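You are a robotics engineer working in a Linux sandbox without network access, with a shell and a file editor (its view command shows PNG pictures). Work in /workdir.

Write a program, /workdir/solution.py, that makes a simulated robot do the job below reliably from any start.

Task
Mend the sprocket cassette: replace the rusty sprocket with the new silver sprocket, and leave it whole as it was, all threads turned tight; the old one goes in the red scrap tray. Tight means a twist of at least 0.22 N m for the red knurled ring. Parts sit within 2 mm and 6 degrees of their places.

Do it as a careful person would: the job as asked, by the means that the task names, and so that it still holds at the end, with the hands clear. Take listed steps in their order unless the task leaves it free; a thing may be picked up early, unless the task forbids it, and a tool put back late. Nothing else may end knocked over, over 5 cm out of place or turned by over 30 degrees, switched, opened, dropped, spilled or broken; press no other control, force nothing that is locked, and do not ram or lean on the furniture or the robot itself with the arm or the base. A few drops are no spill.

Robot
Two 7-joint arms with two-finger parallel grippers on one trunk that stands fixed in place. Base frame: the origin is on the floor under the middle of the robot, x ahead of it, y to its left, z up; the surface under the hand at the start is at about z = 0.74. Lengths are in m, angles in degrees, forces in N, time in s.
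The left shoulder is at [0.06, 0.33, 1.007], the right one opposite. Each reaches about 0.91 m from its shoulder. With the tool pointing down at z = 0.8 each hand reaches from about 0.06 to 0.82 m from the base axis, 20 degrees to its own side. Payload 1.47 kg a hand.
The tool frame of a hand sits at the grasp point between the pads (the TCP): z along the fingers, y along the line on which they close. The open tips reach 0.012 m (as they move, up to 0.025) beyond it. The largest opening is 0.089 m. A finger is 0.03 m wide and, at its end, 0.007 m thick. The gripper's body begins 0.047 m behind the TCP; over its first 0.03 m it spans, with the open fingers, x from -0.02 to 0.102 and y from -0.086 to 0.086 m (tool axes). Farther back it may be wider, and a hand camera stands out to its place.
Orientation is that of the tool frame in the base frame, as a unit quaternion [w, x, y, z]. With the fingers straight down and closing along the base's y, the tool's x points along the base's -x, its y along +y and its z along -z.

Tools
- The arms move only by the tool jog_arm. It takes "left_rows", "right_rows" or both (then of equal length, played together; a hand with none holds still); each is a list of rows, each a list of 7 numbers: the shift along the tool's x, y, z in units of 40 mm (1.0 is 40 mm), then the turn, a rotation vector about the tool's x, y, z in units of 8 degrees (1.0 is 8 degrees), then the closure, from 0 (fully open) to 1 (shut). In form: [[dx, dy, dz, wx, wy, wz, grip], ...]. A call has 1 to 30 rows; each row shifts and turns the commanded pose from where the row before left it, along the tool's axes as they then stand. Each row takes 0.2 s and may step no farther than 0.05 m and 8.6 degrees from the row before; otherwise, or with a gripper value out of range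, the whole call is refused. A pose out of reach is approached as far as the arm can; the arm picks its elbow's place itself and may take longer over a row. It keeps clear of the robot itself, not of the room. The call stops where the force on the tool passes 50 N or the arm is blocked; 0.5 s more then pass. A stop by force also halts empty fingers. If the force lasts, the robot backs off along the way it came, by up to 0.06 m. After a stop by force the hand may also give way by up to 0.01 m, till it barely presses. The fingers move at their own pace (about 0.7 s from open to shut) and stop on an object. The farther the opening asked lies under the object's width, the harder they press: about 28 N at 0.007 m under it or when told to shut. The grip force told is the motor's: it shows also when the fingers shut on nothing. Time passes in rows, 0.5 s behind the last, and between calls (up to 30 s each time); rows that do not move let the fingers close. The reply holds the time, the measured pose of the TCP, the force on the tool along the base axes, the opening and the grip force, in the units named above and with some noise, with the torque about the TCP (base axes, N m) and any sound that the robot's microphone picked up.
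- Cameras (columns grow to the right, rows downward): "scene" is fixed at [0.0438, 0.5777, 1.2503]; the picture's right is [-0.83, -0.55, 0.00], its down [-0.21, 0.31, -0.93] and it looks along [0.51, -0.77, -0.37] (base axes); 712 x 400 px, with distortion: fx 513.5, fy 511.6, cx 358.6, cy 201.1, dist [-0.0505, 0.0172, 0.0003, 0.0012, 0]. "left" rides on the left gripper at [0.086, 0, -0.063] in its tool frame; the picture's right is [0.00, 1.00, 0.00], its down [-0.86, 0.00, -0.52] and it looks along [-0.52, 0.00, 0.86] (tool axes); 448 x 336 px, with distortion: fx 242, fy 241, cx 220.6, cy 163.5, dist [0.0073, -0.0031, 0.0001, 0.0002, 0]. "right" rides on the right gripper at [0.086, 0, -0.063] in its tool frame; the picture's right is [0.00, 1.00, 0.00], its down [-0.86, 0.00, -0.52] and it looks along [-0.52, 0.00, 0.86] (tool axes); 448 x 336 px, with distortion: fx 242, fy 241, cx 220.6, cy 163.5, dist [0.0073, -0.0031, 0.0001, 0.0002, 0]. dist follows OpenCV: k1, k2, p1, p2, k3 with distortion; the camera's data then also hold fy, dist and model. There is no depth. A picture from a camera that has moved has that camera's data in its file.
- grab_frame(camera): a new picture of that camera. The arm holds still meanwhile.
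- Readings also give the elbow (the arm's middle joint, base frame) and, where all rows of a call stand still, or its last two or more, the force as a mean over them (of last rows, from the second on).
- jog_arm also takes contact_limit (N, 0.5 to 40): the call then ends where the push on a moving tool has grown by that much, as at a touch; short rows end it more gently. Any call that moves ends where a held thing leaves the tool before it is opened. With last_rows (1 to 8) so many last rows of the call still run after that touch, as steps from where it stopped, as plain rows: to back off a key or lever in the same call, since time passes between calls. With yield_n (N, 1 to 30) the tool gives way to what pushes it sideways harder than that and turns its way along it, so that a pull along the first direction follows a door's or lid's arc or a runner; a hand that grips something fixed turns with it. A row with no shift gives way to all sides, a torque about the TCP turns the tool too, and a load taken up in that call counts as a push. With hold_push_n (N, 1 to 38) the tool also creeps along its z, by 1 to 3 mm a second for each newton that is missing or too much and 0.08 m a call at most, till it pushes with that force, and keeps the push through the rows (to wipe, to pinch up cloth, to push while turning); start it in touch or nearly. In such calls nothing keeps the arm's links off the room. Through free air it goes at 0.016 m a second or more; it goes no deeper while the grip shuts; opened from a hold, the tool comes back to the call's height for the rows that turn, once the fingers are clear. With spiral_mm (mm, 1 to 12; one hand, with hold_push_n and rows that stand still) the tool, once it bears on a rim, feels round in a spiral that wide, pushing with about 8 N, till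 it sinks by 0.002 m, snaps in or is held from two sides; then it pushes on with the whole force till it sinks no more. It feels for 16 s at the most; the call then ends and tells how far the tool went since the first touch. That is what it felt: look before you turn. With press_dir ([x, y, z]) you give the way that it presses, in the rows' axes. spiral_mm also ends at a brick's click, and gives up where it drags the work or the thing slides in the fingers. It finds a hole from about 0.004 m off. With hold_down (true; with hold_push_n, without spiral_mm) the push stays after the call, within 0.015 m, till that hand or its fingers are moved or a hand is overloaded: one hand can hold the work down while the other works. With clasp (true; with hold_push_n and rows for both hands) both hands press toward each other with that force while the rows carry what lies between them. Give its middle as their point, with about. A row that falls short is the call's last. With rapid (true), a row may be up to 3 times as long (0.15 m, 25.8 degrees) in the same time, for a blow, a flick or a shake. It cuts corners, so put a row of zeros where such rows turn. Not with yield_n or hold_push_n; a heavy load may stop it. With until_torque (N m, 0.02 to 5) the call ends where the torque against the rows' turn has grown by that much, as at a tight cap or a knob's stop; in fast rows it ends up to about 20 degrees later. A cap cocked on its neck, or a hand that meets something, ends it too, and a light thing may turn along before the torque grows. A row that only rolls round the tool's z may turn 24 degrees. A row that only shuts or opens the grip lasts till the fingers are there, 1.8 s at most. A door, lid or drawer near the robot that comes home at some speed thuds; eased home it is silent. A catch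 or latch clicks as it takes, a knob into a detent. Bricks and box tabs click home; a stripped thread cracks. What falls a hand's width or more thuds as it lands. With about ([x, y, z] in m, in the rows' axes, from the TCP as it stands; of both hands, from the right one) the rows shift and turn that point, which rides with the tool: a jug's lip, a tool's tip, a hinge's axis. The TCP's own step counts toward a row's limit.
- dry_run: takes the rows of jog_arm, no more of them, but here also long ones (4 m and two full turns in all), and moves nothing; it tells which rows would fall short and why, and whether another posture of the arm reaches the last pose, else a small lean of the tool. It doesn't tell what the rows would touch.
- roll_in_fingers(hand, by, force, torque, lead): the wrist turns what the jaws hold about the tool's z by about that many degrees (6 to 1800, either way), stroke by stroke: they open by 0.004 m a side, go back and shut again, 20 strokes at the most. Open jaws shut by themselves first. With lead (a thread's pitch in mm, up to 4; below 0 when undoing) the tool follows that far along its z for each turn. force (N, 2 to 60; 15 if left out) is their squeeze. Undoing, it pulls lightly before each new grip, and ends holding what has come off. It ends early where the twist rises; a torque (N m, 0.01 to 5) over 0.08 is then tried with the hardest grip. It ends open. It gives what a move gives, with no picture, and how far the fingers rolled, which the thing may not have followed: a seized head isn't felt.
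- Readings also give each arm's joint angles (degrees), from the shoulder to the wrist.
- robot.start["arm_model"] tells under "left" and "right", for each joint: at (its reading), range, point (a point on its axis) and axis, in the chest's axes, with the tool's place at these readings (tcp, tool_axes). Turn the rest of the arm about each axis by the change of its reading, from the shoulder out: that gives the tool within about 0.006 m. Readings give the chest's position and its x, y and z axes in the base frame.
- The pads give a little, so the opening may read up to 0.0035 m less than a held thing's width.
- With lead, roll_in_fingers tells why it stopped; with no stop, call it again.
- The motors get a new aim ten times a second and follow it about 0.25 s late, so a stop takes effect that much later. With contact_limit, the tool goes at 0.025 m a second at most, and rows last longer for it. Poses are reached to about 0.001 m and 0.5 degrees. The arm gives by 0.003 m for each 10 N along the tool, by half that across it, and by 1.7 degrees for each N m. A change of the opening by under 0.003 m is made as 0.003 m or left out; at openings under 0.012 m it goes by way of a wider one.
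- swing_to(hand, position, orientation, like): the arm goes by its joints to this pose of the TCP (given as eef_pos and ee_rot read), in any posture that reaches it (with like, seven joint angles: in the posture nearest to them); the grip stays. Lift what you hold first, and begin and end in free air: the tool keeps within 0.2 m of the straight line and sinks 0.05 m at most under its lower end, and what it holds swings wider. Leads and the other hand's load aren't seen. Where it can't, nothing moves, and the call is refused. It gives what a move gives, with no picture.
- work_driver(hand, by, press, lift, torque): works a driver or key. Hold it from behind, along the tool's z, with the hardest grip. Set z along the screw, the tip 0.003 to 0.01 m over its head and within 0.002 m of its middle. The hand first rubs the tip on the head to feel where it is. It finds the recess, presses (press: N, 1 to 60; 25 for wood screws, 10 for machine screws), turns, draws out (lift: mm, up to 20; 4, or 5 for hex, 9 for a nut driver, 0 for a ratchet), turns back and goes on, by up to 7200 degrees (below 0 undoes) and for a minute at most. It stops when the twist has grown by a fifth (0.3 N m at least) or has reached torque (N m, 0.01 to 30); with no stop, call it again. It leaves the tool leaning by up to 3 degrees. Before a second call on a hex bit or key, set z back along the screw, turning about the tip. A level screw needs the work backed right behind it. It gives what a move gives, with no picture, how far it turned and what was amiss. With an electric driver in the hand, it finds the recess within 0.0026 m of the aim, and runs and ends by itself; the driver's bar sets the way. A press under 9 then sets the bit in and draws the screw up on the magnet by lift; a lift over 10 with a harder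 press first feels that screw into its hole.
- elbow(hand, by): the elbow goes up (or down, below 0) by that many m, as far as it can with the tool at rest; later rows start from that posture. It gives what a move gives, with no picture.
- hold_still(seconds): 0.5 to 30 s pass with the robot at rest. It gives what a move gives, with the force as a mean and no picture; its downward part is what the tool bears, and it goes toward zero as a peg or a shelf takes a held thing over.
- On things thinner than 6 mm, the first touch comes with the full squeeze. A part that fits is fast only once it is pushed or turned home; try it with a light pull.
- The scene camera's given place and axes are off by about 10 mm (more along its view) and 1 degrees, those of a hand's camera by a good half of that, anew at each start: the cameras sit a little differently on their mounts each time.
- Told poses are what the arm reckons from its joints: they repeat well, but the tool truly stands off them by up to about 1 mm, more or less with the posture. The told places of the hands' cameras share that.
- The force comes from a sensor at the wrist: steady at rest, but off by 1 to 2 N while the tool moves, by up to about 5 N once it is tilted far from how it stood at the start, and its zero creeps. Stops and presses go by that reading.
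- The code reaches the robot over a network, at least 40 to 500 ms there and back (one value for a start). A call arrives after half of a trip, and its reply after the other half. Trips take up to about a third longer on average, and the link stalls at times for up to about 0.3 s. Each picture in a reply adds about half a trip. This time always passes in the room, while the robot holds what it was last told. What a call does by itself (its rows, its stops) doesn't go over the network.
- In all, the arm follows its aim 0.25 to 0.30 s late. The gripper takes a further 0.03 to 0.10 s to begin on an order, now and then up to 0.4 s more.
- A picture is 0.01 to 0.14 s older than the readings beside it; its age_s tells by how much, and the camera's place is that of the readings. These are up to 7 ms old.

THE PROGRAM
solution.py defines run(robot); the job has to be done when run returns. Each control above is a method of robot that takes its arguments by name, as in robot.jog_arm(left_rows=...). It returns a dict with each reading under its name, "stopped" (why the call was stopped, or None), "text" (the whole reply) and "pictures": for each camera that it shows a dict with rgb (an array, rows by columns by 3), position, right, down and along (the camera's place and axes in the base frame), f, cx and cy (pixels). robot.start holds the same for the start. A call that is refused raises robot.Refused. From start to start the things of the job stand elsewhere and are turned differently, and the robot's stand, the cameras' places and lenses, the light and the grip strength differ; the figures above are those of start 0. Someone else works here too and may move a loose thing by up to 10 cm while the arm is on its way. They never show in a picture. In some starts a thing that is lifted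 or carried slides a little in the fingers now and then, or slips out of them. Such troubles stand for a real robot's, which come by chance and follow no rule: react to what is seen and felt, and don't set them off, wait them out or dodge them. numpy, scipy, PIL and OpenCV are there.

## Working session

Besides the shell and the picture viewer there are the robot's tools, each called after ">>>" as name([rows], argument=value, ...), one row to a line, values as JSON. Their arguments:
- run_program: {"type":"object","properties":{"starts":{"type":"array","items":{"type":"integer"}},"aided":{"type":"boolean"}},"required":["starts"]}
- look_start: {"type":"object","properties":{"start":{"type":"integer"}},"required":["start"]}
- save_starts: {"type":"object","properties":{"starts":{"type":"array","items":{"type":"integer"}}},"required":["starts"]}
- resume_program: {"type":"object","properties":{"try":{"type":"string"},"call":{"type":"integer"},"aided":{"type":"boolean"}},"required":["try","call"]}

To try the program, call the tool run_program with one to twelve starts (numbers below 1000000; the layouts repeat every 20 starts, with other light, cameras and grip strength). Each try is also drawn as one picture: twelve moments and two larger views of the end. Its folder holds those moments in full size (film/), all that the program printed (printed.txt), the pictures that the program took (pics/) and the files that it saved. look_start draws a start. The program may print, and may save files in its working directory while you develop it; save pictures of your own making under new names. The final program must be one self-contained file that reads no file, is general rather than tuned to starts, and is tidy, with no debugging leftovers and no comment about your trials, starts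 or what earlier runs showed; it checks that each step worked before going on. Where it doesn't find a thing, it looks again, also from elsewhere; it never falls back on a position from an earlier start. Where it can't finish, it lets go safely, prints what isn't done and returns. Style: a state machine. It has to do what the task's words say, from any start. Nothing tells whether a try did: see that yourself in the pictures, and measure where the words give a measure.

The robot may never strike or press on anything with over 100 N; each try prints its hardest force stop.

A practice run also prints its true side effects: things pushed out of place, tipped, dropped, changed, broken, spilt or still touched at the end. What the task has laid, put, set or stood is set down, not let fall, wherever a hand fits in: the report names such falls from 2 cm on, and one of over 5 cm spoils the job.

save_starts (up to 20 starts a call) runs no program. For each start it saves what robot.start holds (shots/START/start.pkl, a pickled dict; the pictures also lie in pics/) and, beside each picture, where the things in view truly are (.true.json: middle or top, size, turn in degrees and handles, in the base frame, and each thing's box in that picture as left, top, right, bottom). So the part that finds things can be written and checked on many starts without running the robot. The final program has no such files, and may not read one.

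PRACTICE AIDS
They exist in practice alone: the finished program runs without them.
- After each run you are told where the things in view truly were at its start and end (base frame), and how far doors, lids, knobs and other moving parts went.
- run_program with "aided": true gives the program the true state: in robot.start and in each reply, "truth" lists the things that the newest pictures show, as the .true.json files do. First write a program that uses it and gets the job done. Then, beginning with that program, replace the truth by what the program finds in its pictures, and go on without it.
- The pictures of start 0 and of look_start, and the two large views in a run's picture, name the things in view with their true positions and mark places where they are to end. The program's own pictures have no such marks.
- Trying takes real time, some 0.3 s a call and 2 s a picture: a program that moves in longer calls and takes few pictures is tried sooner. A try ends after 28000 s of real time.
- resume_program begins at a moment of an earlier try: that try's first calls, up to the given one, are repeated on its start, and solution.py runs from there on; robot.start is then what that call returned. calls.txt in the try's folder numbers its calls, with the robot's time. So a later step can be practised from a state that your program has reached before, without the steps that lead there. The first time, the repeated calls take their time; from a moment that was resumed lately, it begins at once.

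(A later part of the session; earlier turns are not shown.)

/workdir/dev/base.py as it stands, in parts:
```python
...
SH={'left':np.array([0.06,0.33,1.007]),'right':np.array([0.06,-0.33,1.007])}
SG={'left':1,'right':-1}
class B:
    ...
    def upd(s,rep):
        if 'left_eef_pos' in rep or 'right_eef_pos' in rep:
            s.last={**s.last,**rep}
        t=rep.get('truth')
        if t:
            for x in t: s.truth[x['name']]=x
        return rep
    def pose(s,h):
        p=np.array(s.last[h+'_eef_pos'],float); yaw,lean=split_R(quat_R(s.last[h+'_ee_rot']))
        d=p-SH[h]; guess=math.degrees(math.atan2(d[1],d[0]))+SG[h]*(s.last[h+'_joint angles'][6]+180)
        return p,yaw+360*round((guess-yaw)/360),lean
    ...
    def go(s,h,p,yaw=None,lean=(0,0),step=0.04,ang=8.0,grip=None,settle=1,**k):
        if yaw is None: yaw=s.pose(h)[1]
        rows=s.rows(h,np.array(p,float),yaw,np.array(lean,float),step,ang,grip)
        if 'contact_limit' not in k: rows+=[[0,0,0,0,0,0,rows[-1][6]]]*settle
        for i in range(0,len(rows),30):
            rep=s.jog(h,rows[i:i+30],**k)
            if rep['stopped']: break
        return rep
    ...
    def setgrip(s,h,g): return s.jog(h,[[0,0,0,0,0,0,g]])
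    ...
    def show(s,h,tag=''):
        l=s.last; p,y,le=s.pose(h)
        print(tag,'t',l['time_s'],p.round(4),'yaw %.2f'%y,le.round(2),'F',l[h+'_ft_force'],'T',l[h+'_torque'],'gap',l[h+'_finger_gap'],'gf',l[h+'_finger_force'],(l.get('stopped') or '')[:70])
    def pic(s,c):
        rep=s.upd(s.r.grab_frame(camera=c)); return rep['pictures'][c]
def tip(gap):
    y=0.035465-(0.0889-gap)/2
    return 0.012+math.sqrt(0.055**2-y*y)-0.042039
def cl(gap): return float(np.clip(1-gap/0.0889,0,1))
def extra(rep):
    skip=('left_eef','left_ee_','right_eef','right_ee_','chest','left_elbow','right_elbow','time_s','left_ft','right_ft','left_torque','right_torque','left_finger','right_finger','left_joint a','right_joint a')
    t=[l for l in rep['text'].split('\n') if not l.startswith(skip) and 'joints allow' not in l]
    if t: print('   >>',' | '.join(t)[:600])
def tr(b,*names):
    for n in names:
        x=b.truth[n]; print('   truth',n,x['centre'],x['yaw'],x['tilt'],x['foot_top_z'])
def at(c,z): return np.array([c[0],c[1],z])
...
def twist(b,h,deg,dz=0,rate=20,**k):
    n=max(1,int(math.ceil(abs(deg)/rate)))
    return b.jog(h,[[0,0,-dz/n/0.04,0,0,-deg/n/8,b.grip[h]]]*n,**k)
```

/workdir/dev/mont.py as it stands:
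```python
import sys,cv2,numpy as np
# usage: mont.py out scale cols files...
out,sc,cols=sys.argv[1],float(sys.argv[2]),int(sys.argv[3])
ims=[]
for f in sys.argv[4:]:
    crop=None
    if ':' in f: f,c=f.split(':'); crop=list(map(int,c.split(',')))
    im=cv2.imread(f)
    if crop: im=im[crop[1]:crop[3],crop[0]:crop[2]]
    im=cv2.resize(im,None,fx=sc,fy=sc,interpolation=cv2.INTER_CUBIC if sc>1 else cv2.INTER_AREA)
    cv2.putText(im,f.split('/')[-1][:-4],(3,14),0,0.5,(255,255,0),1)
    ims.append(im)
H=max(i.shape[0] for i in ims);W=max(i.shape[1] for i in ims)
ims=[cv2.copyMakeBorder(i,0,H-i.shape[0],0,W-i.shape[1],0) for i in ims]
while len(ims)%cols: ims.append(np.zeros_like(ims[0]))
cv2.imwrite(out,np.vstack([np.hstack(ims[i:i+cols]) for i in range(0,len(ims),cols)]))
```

```bash
cd /workdir; cut -c1-170 runs/009_start0/printed.txt | sed 's/truth red knurled ring//' | paste - - | cut -c1-230 | head -40
```

```text
 t 227.9 [ 0.5304 -0.0703  0.9282] yaw 139.76 [0.23 0.28] F [-0.1, -0.3, -0.4] T [0.06, -0.02, 0.0] gap 0.04 gf 27.8 	down t 230.1 [ 0.5303 -0.0699  0.9186] yaw 139.76 [0.29 0.14] F [0.1, -0.5, -0.1] T [0.09, -0.03, 0.01] gap 0.04
    [0.53, -0.07, 0.895] -133.0 0 [0.888, 0.901]	stroke 0 t 232.7 [ 0.5302 -0.0698  0.918 ] yaw -10.21 [0.26 0.32] F [-0.2, 0.5, -0.2] T [0.0, 0.0, 0.04] gap 0.04 gf 28.3 
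    [0.53, -0.07, 0.894] 77.0 0 [0.888, 0.901]	stroke 1 t 239.9 [ 0.5299 -0.0696  0.9173] yaw -10.33 [0.13 0.22] F [-0.1, 0.0, 0.2] T [0.07, 0.01, -0.01] gap 0.04 gf 24.8 
    [0.53, -0.07, 0.894] -73.0 0 [0.888, 0.9]	stroke 2 t 247.2 [ 0.5296 -0.0696  0.9174] yaw -10.33 [0.25 0.21] F [-3.6, 2.9, 3.1] T [0.04, 0.01, 0.04] gap 0.0395 gf 21.6 
    [0.53, -0.07, 0.893] 137.0 0 [0.887, 0.9]	stroke 3 t 254.9 [ 0.5302 -0.0698  0.9156] yaw -10.44 [ 0.11 -0.01] F [-0.1, 0.2, -0.2] T [0.02, -0.04, -0.02] gap 0.0393 gf 21.5 
    [0.53, -0.07, 0.893] -12.0 0 [0.887, 0.899]	stroke 4 t 262.1 [ 0.5298 -0.0697  0.9153] yaw -10.55 [ 0.23 -0.02] F [-0.1, 0.5, 1.8] T [0.01, 0.0, 0.0] gap 0.0393 gf 21.5 
    [0.53, -0.07, 0.893] -163.0 0 [0.886, 0.899]	stroke 5 t 269.2 [ 0.5301 -0.0697  0.914 ] yaw -10.44 [ 0.11 -0.01] F [0.2, 0.0, -0.1] T [0.03, 0.02, 0.0] gap 0.0395 gf 21.4 
    [0.53, -0.07, 0.892] 47.0 0 [0.886, 0.898]	stroke 6 t 276.5 [ 0.5299 -0.0698  0.9132] yaw -10.55 [ 0.23 -0.02] F [-0.3, 0.6, -0.2] T [-0.01, -0.04, -0.02] gap 0.04 gf 21.8 
    [0.53, -0.07, 0.892] -104.0 0 [0.885, 0.898]	stroke 7 t 283.8 [ 0.5296 -0.0698  0.9127] yaw -10.44 [0.13 0.22] F [-2.2, 2.1, 0.3] T [0.06, 0.09, 0.03] gap 0.04 gf 24.7 
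    [0.53, -0.07, 0.891] 107.0 0 [0.885, 0.897]	stroke 8 t 290.9 [ 0.53   -0.0697  0.9119] yaw -10.44 [ 0.22 -0.13] F [0.0, 0.6, 1.9] T [0.04, -0.01, 0.01] gap 0.0395 gf 21.6 
    [0.53, -0.07, 0.891] -43.0 0 [0.885, 0.897]	stroke 9 t 298.0 [ 0.5303 -0.0696  0.9112] yaw -10.10 [0.14 0.33] F [-0.6, 0.4, 1.8] T [0.04, 0.04, 0.03] gap 0.0393 gf 21.7 
    [0.53, -0.07, 0.89] 168.0 0 [0.884, 0.897]	stroke 10 t 305.9 [ 0.5299 -0.0695  0.911 ] yaw -10.21 [ 0.11 -0.01] F [-0.5, 0.6, 2.4] T [0.05, -0.08, 0.01] gap 0.0393 gf 21.6 
    [0.53, -0.07, 0.89] 17.0 0 [0.884, 0.896]	stroke 11 t 313.9 [ 0.5298 -0.0695  0.911 ] yaw -10.10 [0.12 0.1 ] F [-2.0, 2.9, 4.3] T [0.03, 0.08, 0.04] gap 0.0395 gf 21.7 
    [0.53, -0.07, 0.889] -133.0 0 [0.883, 0.896]	stroke 12 t 323.2 [ 0.5299 -0.0697  0.911 ] yaw -9.98 [0.12 0.1 ] F [-2.7, 4.0, 6.5] T [0.0, 0.06, 0.06] gap 0.04 gf 21.5 
    [0.53, -0.07, 0.889] 77.0 0 [0.883, 0.895]	stroke 13 t 331.5 [ 0.5293 -0.0696  0.911 ] yaw -9.76 [ 0.11 -0.01] F [-4.2, 4.9, 8.4] T [0.05, 0.06, 0.08] gap 0.04 gf 26.4 
    [0.53, -0.07, 0.889] -72.0 0 [0.882, 0.895]	stroke 14 t 339.0 [ 0.5294 -0.0715  0.9111] yaw 74.15 [0. 0.] F [-0.1, 0.4, 2.1] T [-0.03, -0.03, -0.09] gap 0.0393 gf 25.1 stopped in row 5 (left hand): the torque grew 
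    [0.53, -0.07, 0.888] -132.0 0 [0.882, 0.895]	   >> stopped in row 5 (left hand): the torque grew by the amount asked; the commanded pose is now the measured one
still t 340.6 [ 0.5294 -0.0715  0.911 ] yaw 73.90 [0. 0.] F [-1.4, 0.4, 0.1] T [-0.12, -0.28, 0.03] gap 0.0387 gf 25.1 	tight t 342.6 [ 0.5294 -0.0714  0.9111] yaw 71.77 [0. 0.] F [-0.1, 0.0, 0.1] T [0.12, 0.31, 0.0] gap 0.0387 gf
    [0.53, -0.07, 0.888] -134.0 0 [0.882, 0.895]	tight t 345.0 [ 0.5293 -0.0714  0.9111] yaw 70.05 [0. 0.] F [-0.5, -0.4, -1.3] T [-0.09, -0.24, 0.15] gap 0.0387 gf 24.3 
    [0.53, -0.07, 0.888] -136.0 0 [0.882, 0.895]	tight t 347.3 [ 0.5293 -0.0713  0.9111] yaw 68.24 [0. 0.] F [0.1, -0.2, -0.5] T [0.06, 0.13, 0.22] gap 0.0387 gf 25.3 
    [0.53, -0.07, 0.888] -137.0 0 [0.882, 0.895]	tight t 349.6 [ 0.5292 -0.0713  0.9111] yaw 66.33 [0. 0.] F [0.1, -0.6, -1.1] T [-0.06, -0.16, 0.32] gap 0.0393 gf 25.0 
    [0.53, -0.07, 0.888] -138.0 0 [0.882, 0.895]	tight t 351.9 [ 0.5292 -0.0712  0.9111] yaw 64.17 [0. 0.] F [-0.7, 0.5, 0.2] T [0.0, -0.08, 0.3] gap 0.0393 gf 25.7 
    [0.53, -0.07, 0.888] -140.0 0 [0.882, 0.895]	tight t 354.2 [ 0.5292 -0.0712  0.9111] yaw 62.42 [0.1  0.06] F [-3.6, 3.6, 1.5] T [0.0, -0.09, 0.36] gap 0.0393 gf 25.3 
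    [0.53, -0.07, 0.888] -141.0 0 [0.882, 0.895]	tight t 356.5 [ 0.5291 -0.0712  0.9111] yaw 60.26 [0.2  0.12] F [-3.4, 2.9, 0.8] T [-0.17, -0.18, 0.41] gap 0.0393 gf 25.3 
    [0.53, -0.07, 0.888] -142.0 0 [0.882, 0.895]	tight t 358.8 [ 0.5291 -0.0712  0.9111] yaw 58.51 [0.2  0.11] F [-3.0, 1.9, -0.2] T [-0.17, -0.23, 0.35] gap 0.0395 gf 25.9 
    [0.53, -0.07, 0.888] -143.0 0 [0.882, 0.895]	tight t 361.1 [ 0.5289 -0.0712  0.9111] yaw 56.46 [0.1  0.05] F [-2.2, 2.2, 0.2] T [0.19, 0.23, 0.26] gap 0.0395 gf 25.8 
    [0.53, -0.07, 0.888] -145.0 0 [0.882, 0.895]	tight t 363.4 [ 0.5289 -0.0713  0.9111] yaw 54.26 [0.15 0.21] F [-3.6, 3.7, 0.7] T [-0.07, -0.09, 0.37] gap 0.0395 gf 26.2 
    [0.53, -0.07, 0.888] -147.0 0 [0.882, 0.895]	tight t 365.8 [ 0.5288 -0.0716  0.9112] yaw 52.21 [0.1  0.05] F [-3.5, 3.0, 1.5] T [0.24, 0.29, 0.23] gap 0.0395 gf 25.9 
    [0.53, -0.07, 0.888] -147.0 0 [0.882, 0.895]	tight t 368.2 [ 0.5285 -0.0716  0.9111] yaw 50.05 [-0.05  0.1 ] F [-5.1, 3.5, 1.9] T [0.1, 0.07, 0.32] gap 0.0395 gf 26.8 
    [0.53, -0.07, 0.888] -147.0 0 [0.882, 0.895]	tight t 370.6 [ 0.5285 -0.0717  0.9112] yaw 48.41 [0.12 0.3 ] F [-4.8, 4.0, 1.8] T [0.1, 0.15, 0.23] gap 0.04 gf 26.7 
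    [0.53, -0.07, 0.888] -147.0 0 [0.882, 0.895]	tight t 372.9 [ 0.5284 -0.0715  0.9111] yaw 46.05 [-0.04  0.11] F [-3.7, 2.3, 0.1] T [0.03, 0.02, 0.15] gap 0.04 gf 26.7 
    [0.53, -0.07, 0.888] -147.0 0 [0.882, 0.895]	loose t 377.8 [ 0.5286 -0.0715  0.9112] yaw 46.56 [0.12 0.3 ] F [-4.0, 3.0, 1.6] T [0.04, 0.09, -0.18] gap 0.04 gf 23.9 
    [0.53, -0.07, 0.888] -147.0 0 [0.882, 0.895]	loose t 380.1 [ 0.5284 -0.0717  0.9111] yaw 48.57 [0.21 0.09] F [-2.7, 1.3, 0.5] T [0.05, 0.08, 0.07] gap 0.04 gf 24.3 
    [0.53, -0.07, 0.888] -147.0 0 [0.882, 0.895]	loose t 382.4 [ 0.5287 -0.0715  0.9111] yaw 49.90 [0.16 0.2 ] F [-4.5, 3.4, 1.5] T [-0.15, -0.09, -0.12] gap 0.04 gf 23.8 
    [0.53, -0.07, 0.888] -147.0 0 [0.882, 0.895]	loose t 384.7 [ 0.529  -0.0712  0.9111] yaw 51.44 [0.   0.26] F [-4.0, 2.5, 0.7] T [-0.13, -0.09, -0.07] gap 0.0395 gf 23.5 
    [0.53, -0.07, 0.888] -147.0 0 [0.882, 0.895]	loose t 387.0 [ 0.5288 -0.0714  0.9111] yaw 52.72 [-0.2   0.15] F [-3.3, 1.1, 0.0] T [0.08, 0.05, -0.06] gap 0.0395 gf 24.2 
    [0.53, -0.07, 0.888] -147.0 0 [0.882, 0.895]	loose t 389.4 [ 0.5286 -0.0717  0.9112] yaw 54.67 [-0.1  -0.05] F [-2.1, -1.2, -0.2] T [0.05, 0.13, -0.01] gap 0.0395 gf 23.7 
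    [0.53, -0.07, 0.888] -147.0 0 [0.882, 0.895]	loose t 391.7 [ 0.529  -0.0714  0.9112] yaw 55.95 [-0.15  0.05] F [-1.9, -1.8, -0.2] T [-0.16, -0.09, 0.02] gap 0.0393 gf 22.5 
    [0.53, -0.07, 0.888] -147.0 0 [0.882, 0.895]	loose t 394.0 [ 0.5292 -0.0712  0.9112] yaw 57.49 [0.26 0.01] F [-4.7, 1.3, 1.6] T [0.04, 0.12, -0.06] gap 0.0393 gf 22.9 
    [0.53, -0.07, 0.888] -147.0 0 [0.882, 0.895]	loose t 396.4 [ 0.5295 -0.071   0.911 ] yaw 59.08 [0.1  0.06] F [-3.2, 0.9, -0.2] T [-0.15, -0.2, -0.16] gap 0.0387 gf 22.8 
```

```bash
cd /workdir; grep -n " 33[0-9]\.[0-9] s" runs/009_start0/calls.txt; cat > dev/e8.py <<'EOF'
def tq(b,h,n=6):
    v=[]
    for i in range(n):
        b.upd(b.r.hold_still(seconds=0.5)); v.append(b.last[h+'_torque'][2])
    return v
def run(robot):
    b=B(robot); h='left'; b.grip[h]=cl(0.033); g=b.grip[h]
    c=np.array([0.5301,-0.0698,0])
    b.setgrip(h,cl(0.048)); b.go(h,at(c,0.9125),140); b.setgrip(h,g); b.show(h)
    rep=b.upd(robot.roll_in_fingers(hand=h,by=360,force=30,lead=1.0,torque=0.3)); b.show(h,'roll'); extra(rep); tr(b,'red knurled ring')
    b.setgrip(h,cl(0.048)); b.go(h,at(c,0.9125),100); b.setgrip(h,1); b.show(h)
    rep=b.upd(robot.hold_still(seconds=1)); extra(rep)
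    for i in range(10):
        rep=twist(b,h,-1.5); extra(rep); v=tq(b,h); print('tight',round(b.pose(h)[1],1),v,round(np.mean(v),3),b.last['left_finger_gap'],b.last['left_finger_force'],b.truth['red knurled ring']['yaw'])
    b.setgrip(h,cl(0.048)); b.go(h,at(c,0.9125),100); b.setgrip(h,1); b.show(h)
    for i in range(14):
        rep=twist(b,h,1.5); extra(rep); v=tq(b,h,4); print('loose',round(b.pose(h)[1],1),v,round(np.mean(v),3),b.last['left_finger_gap'],b.last['left_finger_force'],b.truth['red knurled ring']['yaw'])
EOF
cat dev/base.py dev/e8.py > solution.py
```

```text
93:93 331.5 s jog_arm
94:94 331.7 s grab_frame
95:95 333.7 s jog_arm
96:96 336.0 s jog_arm
97:97 337.3 s jog_arm
98:98 339.0 s jog_arm
99:99 339.2 s grab_frame
```

>>> resume_program(try="009_start0", call=93, aided=true)

```text
start 0: the program ran to its end; ended at 528 s after 151 calls; force stops 0; side effects: cassette ring is still touched; picture: runs/010_start0/film.png
truly, at the start (base frame, m): new silver sprocket middle [0.504, 0.053, 0.766], turned -73.0 degrees; gold sprocket middle [0.53, -0.07, 0.879], turned -90.0 degrees; black sprocket middle [0.53, -0.07, 0.884], turned -90.0 degrees; red knurled ring middle [0.53, -0.07, 0.888], turned -90.0 degrees; rusty sprocket middle [0.53, -0.07, 0.874], turned -90.0 degrees; scrap tray top [0.445, -0.216, 0.744], turned -64.0 degrees; sprocket board middle [0.518, 0.137, 0.754], turned -73.0 degrees; red scrap tray middle [0.445, -0.216, 0.752], turned -64.0 degrees; red peg cap middle [0.505, 0.318, 0.763], turned -90.0 degrees; brass striker ring middle [0.551, 0.318, 0.763], turned -90.0 degrees; red peg cap middle [0.505, 0.37, 0.763], turned -90.0 degrees
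truly, at the end (base frame, m): new silver sprocket middle [0.504, 0.053, 0.766], turned -73.0 degrees; gold sprocket middle [0.53, -0.07, 0.879], turned -91.0 degrees; black sprocket middle [0.53, -0.07, 0.884], turned -90.0 degrees; red knurled ring middle [0.53, -0.07, 0.888], turned -157.0 degrees; rusty sprocket middle [0.53, -0.07, 0.874], turned -91.0 degrees; scrap tray top [0.445, -0.216, 0.744], turned -64.0 degrees; red scrap tray middle [0.445, -0.216, 0.752], turned -64.0 degrees; sprocket board middle [0.518, 0.137, 0.754], turned -73.0 degrees; cassette leaflet middle [0.818, 0.003, 0.873], turned -88.0 degrees; bell dome middle [0.615, 0.344, 0.765], turned -90.0 degrees; dome board middle [0.567, 0.344, 0.752], turned -90.0 degrees
 t 339.1 [ 0.5303 -0.0698  0.9111] yaw 139.87 [0.19 0.18] F [-0.6, 0.0, 4.5] T [0.07, 0.01, -0.04] gap 0.0395 gf 21.4 
roll t 354.9 [ 0.5301 -0.0695  0.9112] yaw 99.98 [0.07 0.09] F [0.0, 0.2, -0.3] T [-0.02, 0.0, 0.0] gap 0.0593 gf 0.1 the twist at the wrist rose to the torque asked for
   >> left_mean force: [-0.17, 0.15, -0.23] | right_mean force: [-0.36, 0.02, 0.0] | fingers rolled: 86.0 | strokes: 3 | stopped: the twist at the wrist rose to the torque asked for
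   truth red knurled ring [0.53, -0.07, 0.888] -157.0 0 [0.882, 0.895]
 t 358.8 [ 0.5302 -0.0694  0.9123] yaw 99.98 [0.07 0.09] F [-0.8, 0.6, 0.8] T [0.02, 0.17, 0.0] gap 0.0387 gf 27.5 
   >> left_mean force: [-0.09, -0.06, 0.21] | right_mean force: [-0.36, 0.0, -0.01]
tight 98.8 [0.31, 0.31, 0.11, 0.01, 0.2, 0.26] 0.2 0.0393 27.7 -157.0
tight 97.4 [0.43, 0.36, 0.31, 0.3, 0.12, 0.23] 0.292 0.0393 28.2 -157.0
tight 95.9 [0.32, 0.38, 0.28, 0.36, 0.21, 0.31] 0.31 0.0395 27.8 -157.0
tight 94.3 [0.26, 0.3, 0.28, 0.14, 0.27, 0.09] 0.223 0.0395 27.8 -157.0
tight 93.0 [0.27, 0.31, 0.05, 0.13, 0.26, 0.06] 0.18 0.0395 27.9 -157.0
tight 91.2 [0.16, 0.15, 0.05, 0.0, 0.12, 0.16] 0.107 0.04 28.2 -157.0
tight 89.7 [0.17, 0.09, 0.21, -0.03, 0.05, 0.07] 0.093 0.04 28.0 -157.0
tight 88.2 [0.21, 0.04, 0.07, 0.08, -0.04, -0.05] 0.052 0.04 28.2 -157.0
tight 86.8 [0.06, 0.09, 0.01, 0.09, 0.06, 0.01] 0.053 0.04 28.0 -157.0
tight 85.2 [0.21, 0.11, 0.12, 0.17, 0.05, 0.04] 0.117 0.04 27.8 -157.0
 t 447.0 [ 0.5303 -0.0704  0.9125] yaw 99.82 [0.16 0.01] F [-0.2, -0.3, -0.2] T [0.01, -0.28, -0.03] gap 0.0387 gf 27.6 
loose 101.0 [-0.3, -0.18, -0.14, -0.24] -0.215 0.0393 27.9 -157.0
loose 102.3 [-0.36, -0.42, -0.37, -0.21] -0.34 0.0393 28.0 -157.0
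loose 103.8 [-0.33, -0.48, -0.35, -0.18] -0.335 0.0393 27.8 -157.0
loose 105.5 [-0.41, -0.31, -0.32, -0.18] -0.305 0.0395 28.0 -157.0
loose 106.8 [-0.4, -0.2, -0.24, -0.18] -0.255 0.0395 27.8 -157.0
loose 108.7 [-0.37, -0.32, -0.31, -0.18] -0.295 0.0395 27.3 -157.0
loose 110.0 [-0.21, -0.15, -0.22, 0.02] -0.14 0.04 28.2 -157.0
loose 111.5 [-0.17, -0.29, -0.22, -0.12] -0.2 0.04 27.4 -157.0
loose 112.8 [-0.18, -0.23, -0.17, -0.19] -0.192 0.04 27.9 -157.0
loose 114.7 [-0.26, -0.2, -0.16, 0.03] -0.148 0.04 27.5 -157.0
loose 116.1 [-0.04, -0.03, -0.14, -0.08] -0.073 0.04 27.7 -157.0
loose 117.5 [-0.19, -0.13, -0.06, -0.04] -0.105 0.0395 28.1 -157.0
loose 119.1 [-0.17, 0.01, 0.05, 0.11] 0.0 0.0395 27.2 -157.0
loose 120.8 [0.01, -0.02, 0.11, 0.09] 0.048 0.0395 27.8 -157.0
```

```bash
cd /workdir; grep -v "mean force" runs/010_start0/printed.txt | cut -c1-260 | head -12;  grep "rolled" runs/010_start0/printed.txt | cut -c1-400
```

```text
 t 339.1 [ 0.5303 -0.0698  0.9111] yaw 139.87 [0.19 0.18] F [-0.6, 0.0, 4.5] T [0.07, 0.01, -0.04] gap 0.0395 gf 21.4 
roll t 354.9 [ 0.5301 -0.0695  0.9112] yaw 99.98 [0.07 0.09] F [0.0, 0.2, -0.3] T [-0.02, 0.0, 0.0] gap 0.0593 gf 0.1 the twist at the wrist rose to the torque asked for
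   truth red knurled ring [0.53, -0.07, 0.888] -157.0 0 [0.882, 0.895]
 t 358.8 [ 0.5302 -0.0694  0.9123] yaw 99.98 [0.07 0.09] F [-0.8, 0.6, 0.8] T [0.02, 0.17, 0.0] gap 0.0387 gf 27.5 
tight 98.8 [0.31, 0.31, 0.11, 0.01, 0.2, 0.26] 0.2 0.0393 27.7 -157.0
tight 97.4 [0.43, 0.36, 0.31, 0.3, 0.12, 0.23] 0.292 0.0393 28.2 -157.0
tight 95.9 [0.32, 0.38, 0.28, 0.36, 0.21, 0.31] 0.31 0.0395 27.8 -157.0
tight 94.3 [0.26, 0.3, 0.28, 0.14, 0.27, 0.09] 0.223 0.0395 27.8 -157.0
tight 93.0 [0.27, 0.31, 0.05, 0.13, 0.26, 0.06] 0.18 0.0395 27.9 -157.0
tight 91.2 [0.16, 0.15, 0.05, 0.0, 0.12, 0.16] 0.107 0.04 28.2 -157.0
tight 89.7 [0.17, 0.09, 0.21, -0.03, 0.05, 0.07] 0.093 0.04 28.0 -157.0
tight 88.2 [0.21, 0.04, 0.07, 0.08, -0.04, -0.05] 0.052 0.04 28.2 -157.0
   >> left_mean force: [-0.17, 0.15, -0.23] | right_mean force: [-0.36, 0.02, 0.0] | fingers rolled: 86.0 | strokes: 3 | stopped: the twist at the wrist rose to the torque asked for
```

```bash
cd /workdir
cat > dev/c1.py <<'EOF'
def wrist(h,p):
    w=np.array(p)+[0,0,0.247]-SH[h]; return math.hypot(math.hypot(w[0],w[1])-0.076,w[2])
def pull(h,p):
    p=np.array(p,float); u=SH[h]-p; u[2]=0; u/=np.linalg.norm(u)
    while wrist(h,p)>0.642: p=p+0.002*u
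    return p
def run(robot):
    b=B(robot)
    c=np.array(b.truth['red knurled ring']['centre']); s=np.array(b.truth['new silver sprocket']['centre']); t=np.array(b.truth['scrap tray']['top'])
    h='left' if wrist('left',at(c,0.945))<0.645 and (wrist('left',at(t,0.77))<0.645 or wrist('right',at(c,0.945))>0.645) else 'right'
    o='left' if h=='right' else 'right'; sg=SG[h]
    b.go(o,[0.30,-sg*0.40,1.12],-sg*25,step=0.045,settle=0); b.show(o,'park'); print(b.last[o+'_joint angles'])
    def view(p,yaw):
        p=pull(h,p); y=b.pose(h)[1]
        if abs(yaw-y)>50: twist(b,h,yaw-y,rate=23)
        b.go(h,p,yaw,step=0.045); b.pic(h)
    view(at(c,1.0),0)
    view(at(c,0.93),0)
    view(at(c,0.93),sg*90)
    view(at(c,0.93),sg*180)
    view(at(c+[-0.03,0.03*sg,0],0.96),sg*180)
    view(at(c+[-0.05,0,0],0.96),sg*270)
    view(at(c+[-0.14,0,0],1.0),sg*10)
    view(at(t,0.95),0 if h=='left' else -15)
    view(at(s,0.95),30 if h=='left' else 15)
    view(at(s,0.82),70 if h=='left' else -90)
    b.go(h,at(b.pose(h)[0],0.9),grip=1); b.setgrip(h,1); b.show(h,h); print(b.last[h+'_joint angles'])
    json.dump({'hand':h,'truth':b.truth},open('info.json','w'))
EOF
sed -i 's/view(at(s,0.82),70 if h==.left. else -90)/view(at(s,0.86),30 if h=="left" else 15)/' dev/c1.py; cat dev/base.py dev/c1.py > solution.py
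```

```text
(no output)
```

>>> run_program(starts=[2,6,7,11,12,14,16,8], aided=true)

```text
start 2: the program ran to its end; ended at 29 s after 27 calls; force stops 0; side effects: none; picture: runs/011_start2/film.png
truly, at the start (base frame, m): new silver sprocket middle [0.543, 0.233, 0.766], turned -99.0 degrees; gold sprocket middle [0.58, 0.08, 0.879], turned -90.0 degrees; black sprocket middle [0.58, 0.08, 0.884], turned -90.0 degrees; red knurled ring middle [0.58, 0.08, 0.888], turned -90.0 degrees; rusty sprocket middle [0.58, 0.08, 0.874], turned -90.0 degrees; scrap tray top [0.56, -0.144, 0.744], turned -99.0 degrees; red scrap tray middle [0.56, -0.144, 0.752], turned -99.0 degrees
truly, at the end (base frame, m): new silver sprocket middle [0.543, 0.233, 0.766], turned -99.0 degrees; gold sprocket middle [0.58, 0.08, 0.879], turned -90.0 degrees; black sprocket middle [0.58, 0.08, 0.884], turned -90.0 degrees; red knurled ring middle [0.58, 0.08, 0.888], turned -90.0 degrees; rusty sprocket middle [0.58, 0.08, 0.874], turned -90.0 degrees; scrap tray top [0.56, -0.144, 0.744], turned -99.0 degrees; sprocket board middle [0.593, 0.303, 0.754], turned -99.0 degrees; red peg cap middle [0.555, 0.468, 0.763], turned -90.0 degrees; dome board middle [0.617, 0.494, 0.752], turned -90.0 degrees; bell dome middle [0.665, 0.494, 0.765], turned -90.0 degrees; red peg cap middle [0.555, 0.52, 0.763], turned -90.0 degrees; brass striker ring middle [0.601, 0.52, 0.763], turned -90.0 degrees; cassette leaflet middle [0.86, 0.045, 0.873], turned -98.0 degrees; red scrap tray middle [0.56, -0.144, 0.752], turned -99.0 degrees
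park t 2.9 [ 0.2999 -0.3998  1.1196] yaw -24.71 [-0.05 -0.22] F [0.2, 0.0, 0.1] T [0.0, 0.04, -0.01] gap 0.0887 gf 0.0 
[34.6, -51.9, -26.2, 126.2, -20.9, 101.7, -142.1]
left t 29.3 [0.543  0.2331 0.9002] yaw 30.16 [-0.22 -0.06] F [-0.2, 0.2, 0.0] T [-0.03, -0.02, 0.0] gap 0.0 gf 23.1 
[52.4, 11.4, -42.9, 118.0, 9.8, 53.9, -145.6]

start 6: the program ran to its end; ended at 29 s after 27 calls; force stops 0; side effects: none; picture: runs/011_start6/film.png
truly, at the start (base frame, m): new silver sprocket middle [0.472, 0.051, 0.766], turned -60.0 degrees; gold sprocket middle [0.53, -0.07, 0.879], turned -90.0 degrees; black sprocket middle [0.53, -0.07, 0.884], turned -90.0 degrees; red knurled ring middle [0.53, -0.07, 0.888], turned -90.0 degrees; rusty sprocket middle [0.53, -0.07, 0.874], turned -90.0 degrees; scrap tray top [0.537, -0.231, 0.744], turned -100.0 degrees; sprocket board middle [0.466, 0.136, 0.754], turned -60.0 degrees; red peg cap middle [0.505, 0.318, 0.763], turned -90.0 degrees; brass striker ring middle [0.551, 0.318, 0.763], turned -90.0 degrees; red peg cap middle [0.505, 0.37, 0.763], turned -90.0 degrees
truly, at the end (base frame, m): new silver sprocket middle [0.472, 0.051, 0.766], turned -60.0 degrees; gold sprocket middle [0.53, -0.07, 0.879], turned -90.0 degrees; black sprocket middle [0.53, -0.07, 0.884], turned -90.0 degrees; red knurled ring middle [0.53, -0.07, 0.888], turned -90.0 degrees; rusty sprocket middle [0.53, -0.07, 0.874], turned -90.0 degrees; scrap tray top [0.537, -0.231, 0.744], turned -100.0 degrees; sprocket board middle [0.466, 0.136, 0.754], turned -60.0 degrees; red peg cap middle [0.505, 0.318, 0.763], turned -90.0 degrees; brass striker ring middle [0.551, 0.318, 0.763], turned -90.0 degrees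; red scrap tray middle [0.537, -0.231, 0.752], turned -100.0 degrees; dome board middle [0.567, 0.344, 0.752], turned -90.0 degrees; red peg cap middle [0.505, 0.37, 0.763], turned -90.0 degrees; bell dome middle [0.615, 0.344, 0.765], turned -90.0 degrees; brass striker ring middle [0.551, 0.37, 0.763], turned -90.0 degrees; cassette leaflet middle [0.832, -0.096, 0.873], turned -75.0 degrees
park t 2.8 [0.3003 0.3986 1.1202] yaw 24.96 [ 0.05 -0.22] F [-0.1, -0.3, -0.2] T [0.04, -0.01, 0.0] gap 0.0888 gf 0.0 
[29.4, -50.0, -23.9, 126.4, -18.5, 100.2, -145.0]
right t 28.9 [0.4719 0.0506 0.8998] yaw 15.06 [0.2  0.26] F [0.3, -0.2, -0.2] T [0.04, 0.04, 0.01] gap 0.0 gf 22.5 
[84.0, 29.5, -49.4, 100.1, 25.3, 62.2, -169.0]

start 7: the program ran to its end; ended at 29 s after 27 calls; force stops 0; side effects: none; picture: runs/011_start7/film.png
truly, at the start (base frame, m): new silver sprocket middle [0.579, 0.105, 0.766], turned -103.0 degrees; gold sprocket middle [0.58, -0.02, 0.879], turned -90.0 degrees; black sprocket middle [0.58, -0.02, 0.884], turned -90.0 degrees; red knurled ring middle [0.58, -0.02, 0.888], turned -90.0 degrees; rusty sprocket middle [0.58, -0.02, 0.874], turned -90.0 degrees; scrap tray top [0.538, -0.169, 0.744], turned -106.0 degrees; sprocket board middle [0.633, 0.171, 0.754], turned -103.0 degrees; red peg cap middle [0.555, 0.368, 0.763], turned -90.0 degrees
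truly, at the end (base frame, m): new silver sprocket middle [0.579, 0.105, 0.766], turned -103.0 degrees; gold sprocket middle [0.58, -0.02, 0.879], turned -90.0 degrees; black sprocket middle [0.58, -0.02, 0.884], turned -90.0 degrees; red knurled ring middle [0.58, -0.02, 0.888], turned -90.0 degrees; rusty sprocket middle [0.58, -0.02, 0.874], turned -90.0 degrees; scrap tray top [0.538, -0.169, 0.744], turned -106.0 degrees; sprocket board middle [0.633, 0.171, 0.754], turned -103.0 degrees; brass striker ring middle [0.601, 0.368, 0.763], turned -90.0 degrees; red scrap tray middle [0.538, -0.169, 0.752], turned -106.0 degrees; cassette leaflet middle [0.883, 0.01, 0.873], turned -79.0 degrees; bell dome middle [0.665, 0.394, 0.765], turned -90.0 degrees; dome board middle [0.617, 0.394, 0.752], turned -90.0 degrees; brass striker ring middle [0.601, 0.42, 0.763], turned -90.0 degrees
park t 2.6 [ 0.2997 -0.4002  1.1202] yaw -25.07 [-0.05 -0.22] F [0.1, 0.0, -0.5] T [0.02, 0.02, -0.01] gap 0.0888 gf 0.1 
[46.7, -57.0, -30.1, 125.2, -26.1, 106.1, -133.6]
left t 28.6 [0.5794 0.1048 0.9004] yaw 29.80 [ 0.03 -0.11] F [0.0, -0.2, 0.0] T [0.03, 0.0, -0.01] gap 0.0 gf 19.1 
[47.2, 24.1, -27.7, 99.4, 12.7, 59.6, -135.1]

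start 11: the program ran to its end; ended at 28 s after 27 calls; force stops 0; side effects: none; picture: runs/011_start11/film.png
truly, at the start (base frame, m): new silver sprocket middle [0.518, 0.093, 0.766], turned -127.0 degrees; gold sprocket middle [0.68, -0.02, 0.879], turned -90.0 degrees; black sprocket middle [0.68, -0.02, 0.884], turned -90.0 degrees; red knurled ring middle [0.68, -0.02, 0.888], turned -90.0 degrees; rusty sprocket middle [0.68, -0.02, 0.874], turned -90.0 degrees; scrap tray top [0.563, -0.119, 0.744], turned -85.0 degrees
truly, at the end (base frame, m): new silver sprocket middle [0.518, 0.093, 0.766], turned -127.0 degrees; gold sprocket middle [0.68, -0.02, 0.879], turned -90.0 degrees; black sprocket middle [0.68, -0.02, 0.884], turned -90.0 degrees; red knurled ring middle [0.68, -0.02, 0.888], turned -90.0 degrees; rusty sprocket middle [0.68, -0.02, 0.874], turned -90.0 degrees; scrap tray top [0.563, -0.119, 0.744], turned -85.0 degrees; sprocket board middle [0.594, 0.131, 0.754], turned -127.0 degrees; red scrap tray middle [0.563, -0.119, 0.752], turned -85.0 degrees; red peg cap middle [0.655, 0.368, 0.763], turned -90.0 degrees; brass striker ring middle [0.701, 0.368, 0.763], turned -90.0 degrees; red peg cap middle [0.655, 0.42, 0.763], turned -90.0 degrees; dome board middle [0.717, 0.394, 0.752], turned -90.0 degrees; brass striker ring middle [0.701, 0.42, 0.763], turned -90.0 degrees; bell dome middle [0.765, 0.394, 0.765], turned -90.0 degrees; cassette leaflet middle [0.943, 0.011, 0.873], turned -76.0 degrees
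park t 2.0 [0.3    0.3999 1.1201] yaw 24.82 [-0.25  0.06] F [0.1, 0.4, -0.2] T [-0.06, 0.03, 0.0] gap 0.0889 gf 0.0 
[42.0, -54.6, -29.1, 125.4, -23.8, 104.3, -137.2]
right t 28.4 [0.5182 0.0931 0.9005] yaw 14.82 [ 0.14 -0.21] F [0.2, 0.1, -0.2] T [-0.02, 0.03, 0.0] gap 0.0 gf 22.6 
[54.5, 34.1, -15.9, 82.1, 9.8, 65.0, -157.7]

start 12: the program ran to its end; ended at 35 s after 27 calls; force stops 0; side effects: none; picture: runs/011_start12/film.png
truly, at the start (base frame, m): new silver sprocket middle [0.576, 0.108, 0.766], turned -75.0 degrees; gold sprocket middle [0.63, -0.02, 0.879], turned -90.0 degrees; black sprocket middle [0.63, -0.02, 0.884], turned -90.0 degrees; red knurled ring middle [0.63, -0.02, 0.888], turned -90.0 degrees; rusty sprocket middle [0.63, -0.02, 0.874], turned -90.0 degrees; scrap tray top [0.671, -0.222, 0.744], turned -78.0 degrees
truly, at the end (base frame, m): new silver sprocket middle [0.576, 0.108, 0.766], turned -75.0 degrees; gold sprocket middle [0.63, -0.02, 0.879], turned -90.0 degrees; black sprocket middle [0.63, -0.02, 0.884], turned -90.0 degrees; red knurled ring middle [0.63, -0.02, 0.888], turned -90.0 degrees; rusty sprocket middle [0.63, -0.02, 0.874], turned -90.0 degrees; scrap tray top [0.671, -0.222, 0.744], turned -78.0 degrees; sprocket board middle [0.593, 0.191, 0.754], turned -75.0 degrees; red peg cap middle [0.605, 0.368, 0.763], turned -90.0 degrees; brass striker ring middle [0.651, 0.368, 0.763], turned -90.0 degrees; dome board middle [0.667, 0.394, 0.752], turned -90.0 degrees; bell dome middle [0.715, 0.394, 0.765], turned -90.0 degrees; brass striker ring middle [0.651, 0.42, 0.763], turned -90.0 degrees; red scrap tray middle [0.671, -0.222, 0.752], turned -78.0 degrees; cassette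 leaflet middle [0.941, -0.058, 0.873], turned -78.0 degrees
park t 2.1 [0.2992 0.4005 1.1193] yaw 24.96 [-0.34 -0.07] F [-0.1, 0.3, 0.5] T [-0.04, -0.01, 0.01] gap 0.0888 gf 0.1 
[26.3, -49.3, -23.0, 126.6, -17.2, 99.7, -147.2]
right t 34.5 [0.5765 0.1085 0.9007] yaw 14.93 [-0.34 -0.04] F [-0.1, 0.0, -0.1] T [0.0, -0.01, -0.01] gap 0.0 gf 22.5 
[56.6, 51.0, -31.0, 57.8, 24.0, 76.9, -164.8]

start 14: the program ran to its end; ended at 40 s after 27 calls; force stops 0; side effects: none; picture: runs/011_start14/film.png
truly, at the start (base frame, m): new silver sprocket middle [0.403, 0.174, 0.766], turned -97.0 degrees; gold sprocket middle [0.48, 0.03, 0.879], turned -90.0 degrees; black sprocket middle [0.48, 0.03, 0.884], turned -90.0 degrees; red knurled ring middle [0.48, 0.03, 0.888], turned -90.0 degrees; rusty sprocket middle [0.48, 0.03, 0.874], turned -90.0 degrees; scrap tray top [0.489, -0.172, 0.744], turned -97.0 degrees; sprocket board middle [0.45, 0.245, 0.754], turned -97.0 degrees; red peg cap middle [0.455, 0.418, 0.763], turned -90.0 degrees; brass striker ring middle [0.501, 0.418, 0.763], turned -90.0 degrees
truly, at the end (base frame, m): new silver sprocket middle [0.403, 0.174, 0.766], turned -97.0 degrees; gold sprocket middle [0.48, 0.03, 0.879], turned -90.0 degrees; black sprocket middle [0.48, 0.03, 0.884], turned -90.0 degrees; red knurled ring middle [0.48, 0.03, 0.888], turned -90.0 degrees; rusty sprocket middle [0.48, 0.03, 0.874], turned -90.0 degrees; scrap tray top [0.489, -0.172, 0.744], turned -97.0 degrees; sprocket board middle [0.45, 0.245, 0.754], turned -97.0 degrees; red peg cap middle [0.455, 0.47, 0.763], turned -90.0 degrees; dome board middle [0.517, 0.444, 0.752], turned -90.0 degrees; cassette leaflet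 middle [0.704, 0.035, 0.873], turned -80.0 degrees; bell dome middle [0.565, 0.444, 0.765], turned -90.0 degrees; red scrap tray middle [0.489, -0.172, 0.752], turned -97.0 degrees
park t 2.8 [ 0.3006 -0.3994  1.1205] yaw -25.07 [-0.16 -0.2 ] F [-0.1, -0.1, -0.5] T [0.02, 0.0, 0.0] gap 0.0887 gf 0.0 
[49.6, -58.1, -30.8, 124.9, -27.4, 107.1, -131.4]
left t 40.2 [0.403  0.174  0.8992] yaw 30.13 [-0.05 -0.25] F [-0.2, -0.1, 0.2] T [0.02, -0.01, 0.0] gap 0.0 gf 23.1 
[50.8, -14.1, -25.8, 142.3, -8.0, 50.6, -119.2]

start 16: the program ran to its end; ended at 32 s after 27 calls; force stops 0; side effects: none; picture: runs/011_start16/film.png
truly, at the start (base frame, m): new silver sprocket middle [0.63, 0.215, 0.766], turned -78.0 degrees; gold sprocket middle [0.68, 0.08, 0.879], turned -90.0 degrees; black sprocket middle [0.68, 0.08, 0.884], turned -90.0 degrees; red knurled ring middle [0.68, 0.08, 0.888], turned -90.0 degrees; rusty sprocket middle [0.68, 0.08, 0.874], turned -90.0 degrees; scrap tray top [0.692, -0.122, 0.744], turned -95.0 degrees
truly, at the end (base frame, m): new silver sprocket middle [0.63, 0.215, 0.766], turned -78.0 degrees; gold sprocket middle [0.68, 0.08, 0.879], turned -90.0 degrees; black sprocket middle [0.68, 0.08, 0.884], turned -90.0 degrees; red knurled ring middle [0.68, 0.08, 0.888], turned -90.0 degrees; rusty sprocket middle [0.68, 0.08, 0.874], turned -90.0 degrees; scrap tray top [0.692, -0.122, 0.744], turned -95.0 degrees; sprocket board middle [0.652, 0.297, 0.754], turned -78.0 degrees; red peg cap middle [0.655, 0.468, 0.763], turned -90.0 degrees; dome board middle [0.717, 0.494, 0.752], turned -90.0 degrees; red peg cap middle [0.655, 0.52, 0.763], turned -90.0 degrees; bell dome middle [0.765, 0.494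, 0.765], turned -90.0 degrees; brass striker ring middle [0.701, 0.52, 0.763], turned -90.0 degrees; red scrap tray middle [0.692, -0.122, 0.752], turned -95.0 degrees; cassette leaflet middle [0.992, 0.045, 0.873], turned -75.0 degrees
park t 2.4 [ 0.3    -0.4001  1.1199] yaw -24.96 [0. 0.] F [0.0, 0.1, 0.2] T [-0.01, 0.01, -0.01] gap 0.0889 gf 0.0 
[24.2, -48.3, -21.9, 126.5, -16.4, 99.2, -148.5]
left t 31.5 [0.6305 0.2152 0.9002] yaw 30.27 [-0.3 -0.2] F [0.3, 0.2, 0.2] T [-0.03, 0.04, 0.01] gap 0.0 gf 22.7 
[49.9, 33.7, -48.5, 94.4, 27.7, 64.4, -155.8]

start 8: the program ran to its end; ended at 31 s after 27 calls; force stops 0; side effects: none; picture: runs/011_start8/film.png
truly, at the start (base frame, m): new silver sprocket middle [0.55, 0.197, 0.766], turned -65.0 degrees; gold sprocket middle [0.63, 0.08, 0.879], turned -90.0 degrees; black sprocket middle [0.63, 0.08, 0.884], turned -90.0 degrees; red knurled ring middle [0.63, 0.08, 0.888], turned -90.0 degrees; rusty sprocket middle [0.63, 0.08, 0.874], turned -90.0 degrees; scrap tray top [0.513, -0.038, 0.744], turned -58.0 degrees; red scrap tray middle [0.513, -0.038, 0.752], turned -58.0 degrees
truly, at the end (base frame, m): new silver sprocket middle [0.55, 0.197, 0.766], turned -65.0 degrees; gold sprocket middle [0.63, 0.08, 0.879], turned -90.0 degrees; black sprocket middle [0.63, 0.08, 0.884], turned -90.0 degrees; red knurled ring middle [0.63, 0.08, 0.888], turned -90.0 degrees; rusty sprocket middle [0.63, 0.08, 0.874], turned -90.0 degrees; scrap tray top [0.513, -0.038, 0.744], turned -58.0 degrees; sprocket board middle [0.553, 0.282, 0.754], turned -65.0 degrees; red scrap tray middle [0.513, -0.038, 0.752], turned -58.0 degrees; cassette leaflet middle [0.835, 0.182, 0.873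], turned -87.0 degrees; red peg cap middle [0.605, 0.468, 0.763], turned -90.0 degrees; red peg cap middle [0.605, 0.52, 0.763], turned -90.0 degrees; dome board middle [0.667, 0.494, 0.752], turned -90.0 degrees; bell dome middle [0.715, 0.494, 0.765], turned -90.0 degrees
park t 2.4 [ 0.3003 -0.4002  1.1192] yaw -25.07 [ 0.34 -0.07] F [0.1, 0.0, 0.0] T [0.01, 0.02, 0.0] gap 0.0888 gf 0.0 
[29.9, -50.2, -24.5, 126.4, -18.8, 100.4, -144.9]
left t 30.8 [0.5497 0.1972 0.9005] yaw 30.27 [-0.22 -0.06] F [-0.4, 0.1, 0.1] T [-0.01, -0.06, -0.01] gap 0.0 gf 22.8 
[67.6, 19.2, -57.0, 114.1, 19.5, 56.7, -148.6]
```

```bash
cd /workdir; ls runs; ls runs/011*
```

```text
002_start0
003_start0
004_start0
005_start0
006_start0
007_start0
008_start0
009_start0
010_start0
011_start11
011_start12
011_start14
011_start16
011_start2
011_start6
011_start7
011_start8
runs/011_start11:
calls.txt
film
film.png
info.json
pics
printed.txt
solution.py

runs/011_start12:
calls.txt
film
film.png
info.json
pics
printed.txt
solution.py

runs/011_start14:
calls.txt
film
film.png
info.json
pics
printed.txt
solution.py

runs/011_start16:
calls.txt
film
film.png
info.json
pics
printed.txt
solution.py

runs/011_start2:
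calls.txt
film
film.png
info.json
pics
printed.txt
solution.py

runs/011_start6:
calls.txt
film
film.png
info.json
pics
printed.txt
solution.py

runs/011_start7:
calls.txt
film
film.png
info.json
pics
printed.txt
solution.py

runs/011_start8:
calls.txt
film
film.png
info.json
pics
printed.txt
solution.py
```

```bash
cd /workdir; python3 dev/mont.py /tmp/a.png 0.9 5 $(ls runs/011_start7/pics/*left.png | tail -10) $(ls runs/011_start12/pics/*right.png | tail -10)
```

```text
(no output)
```

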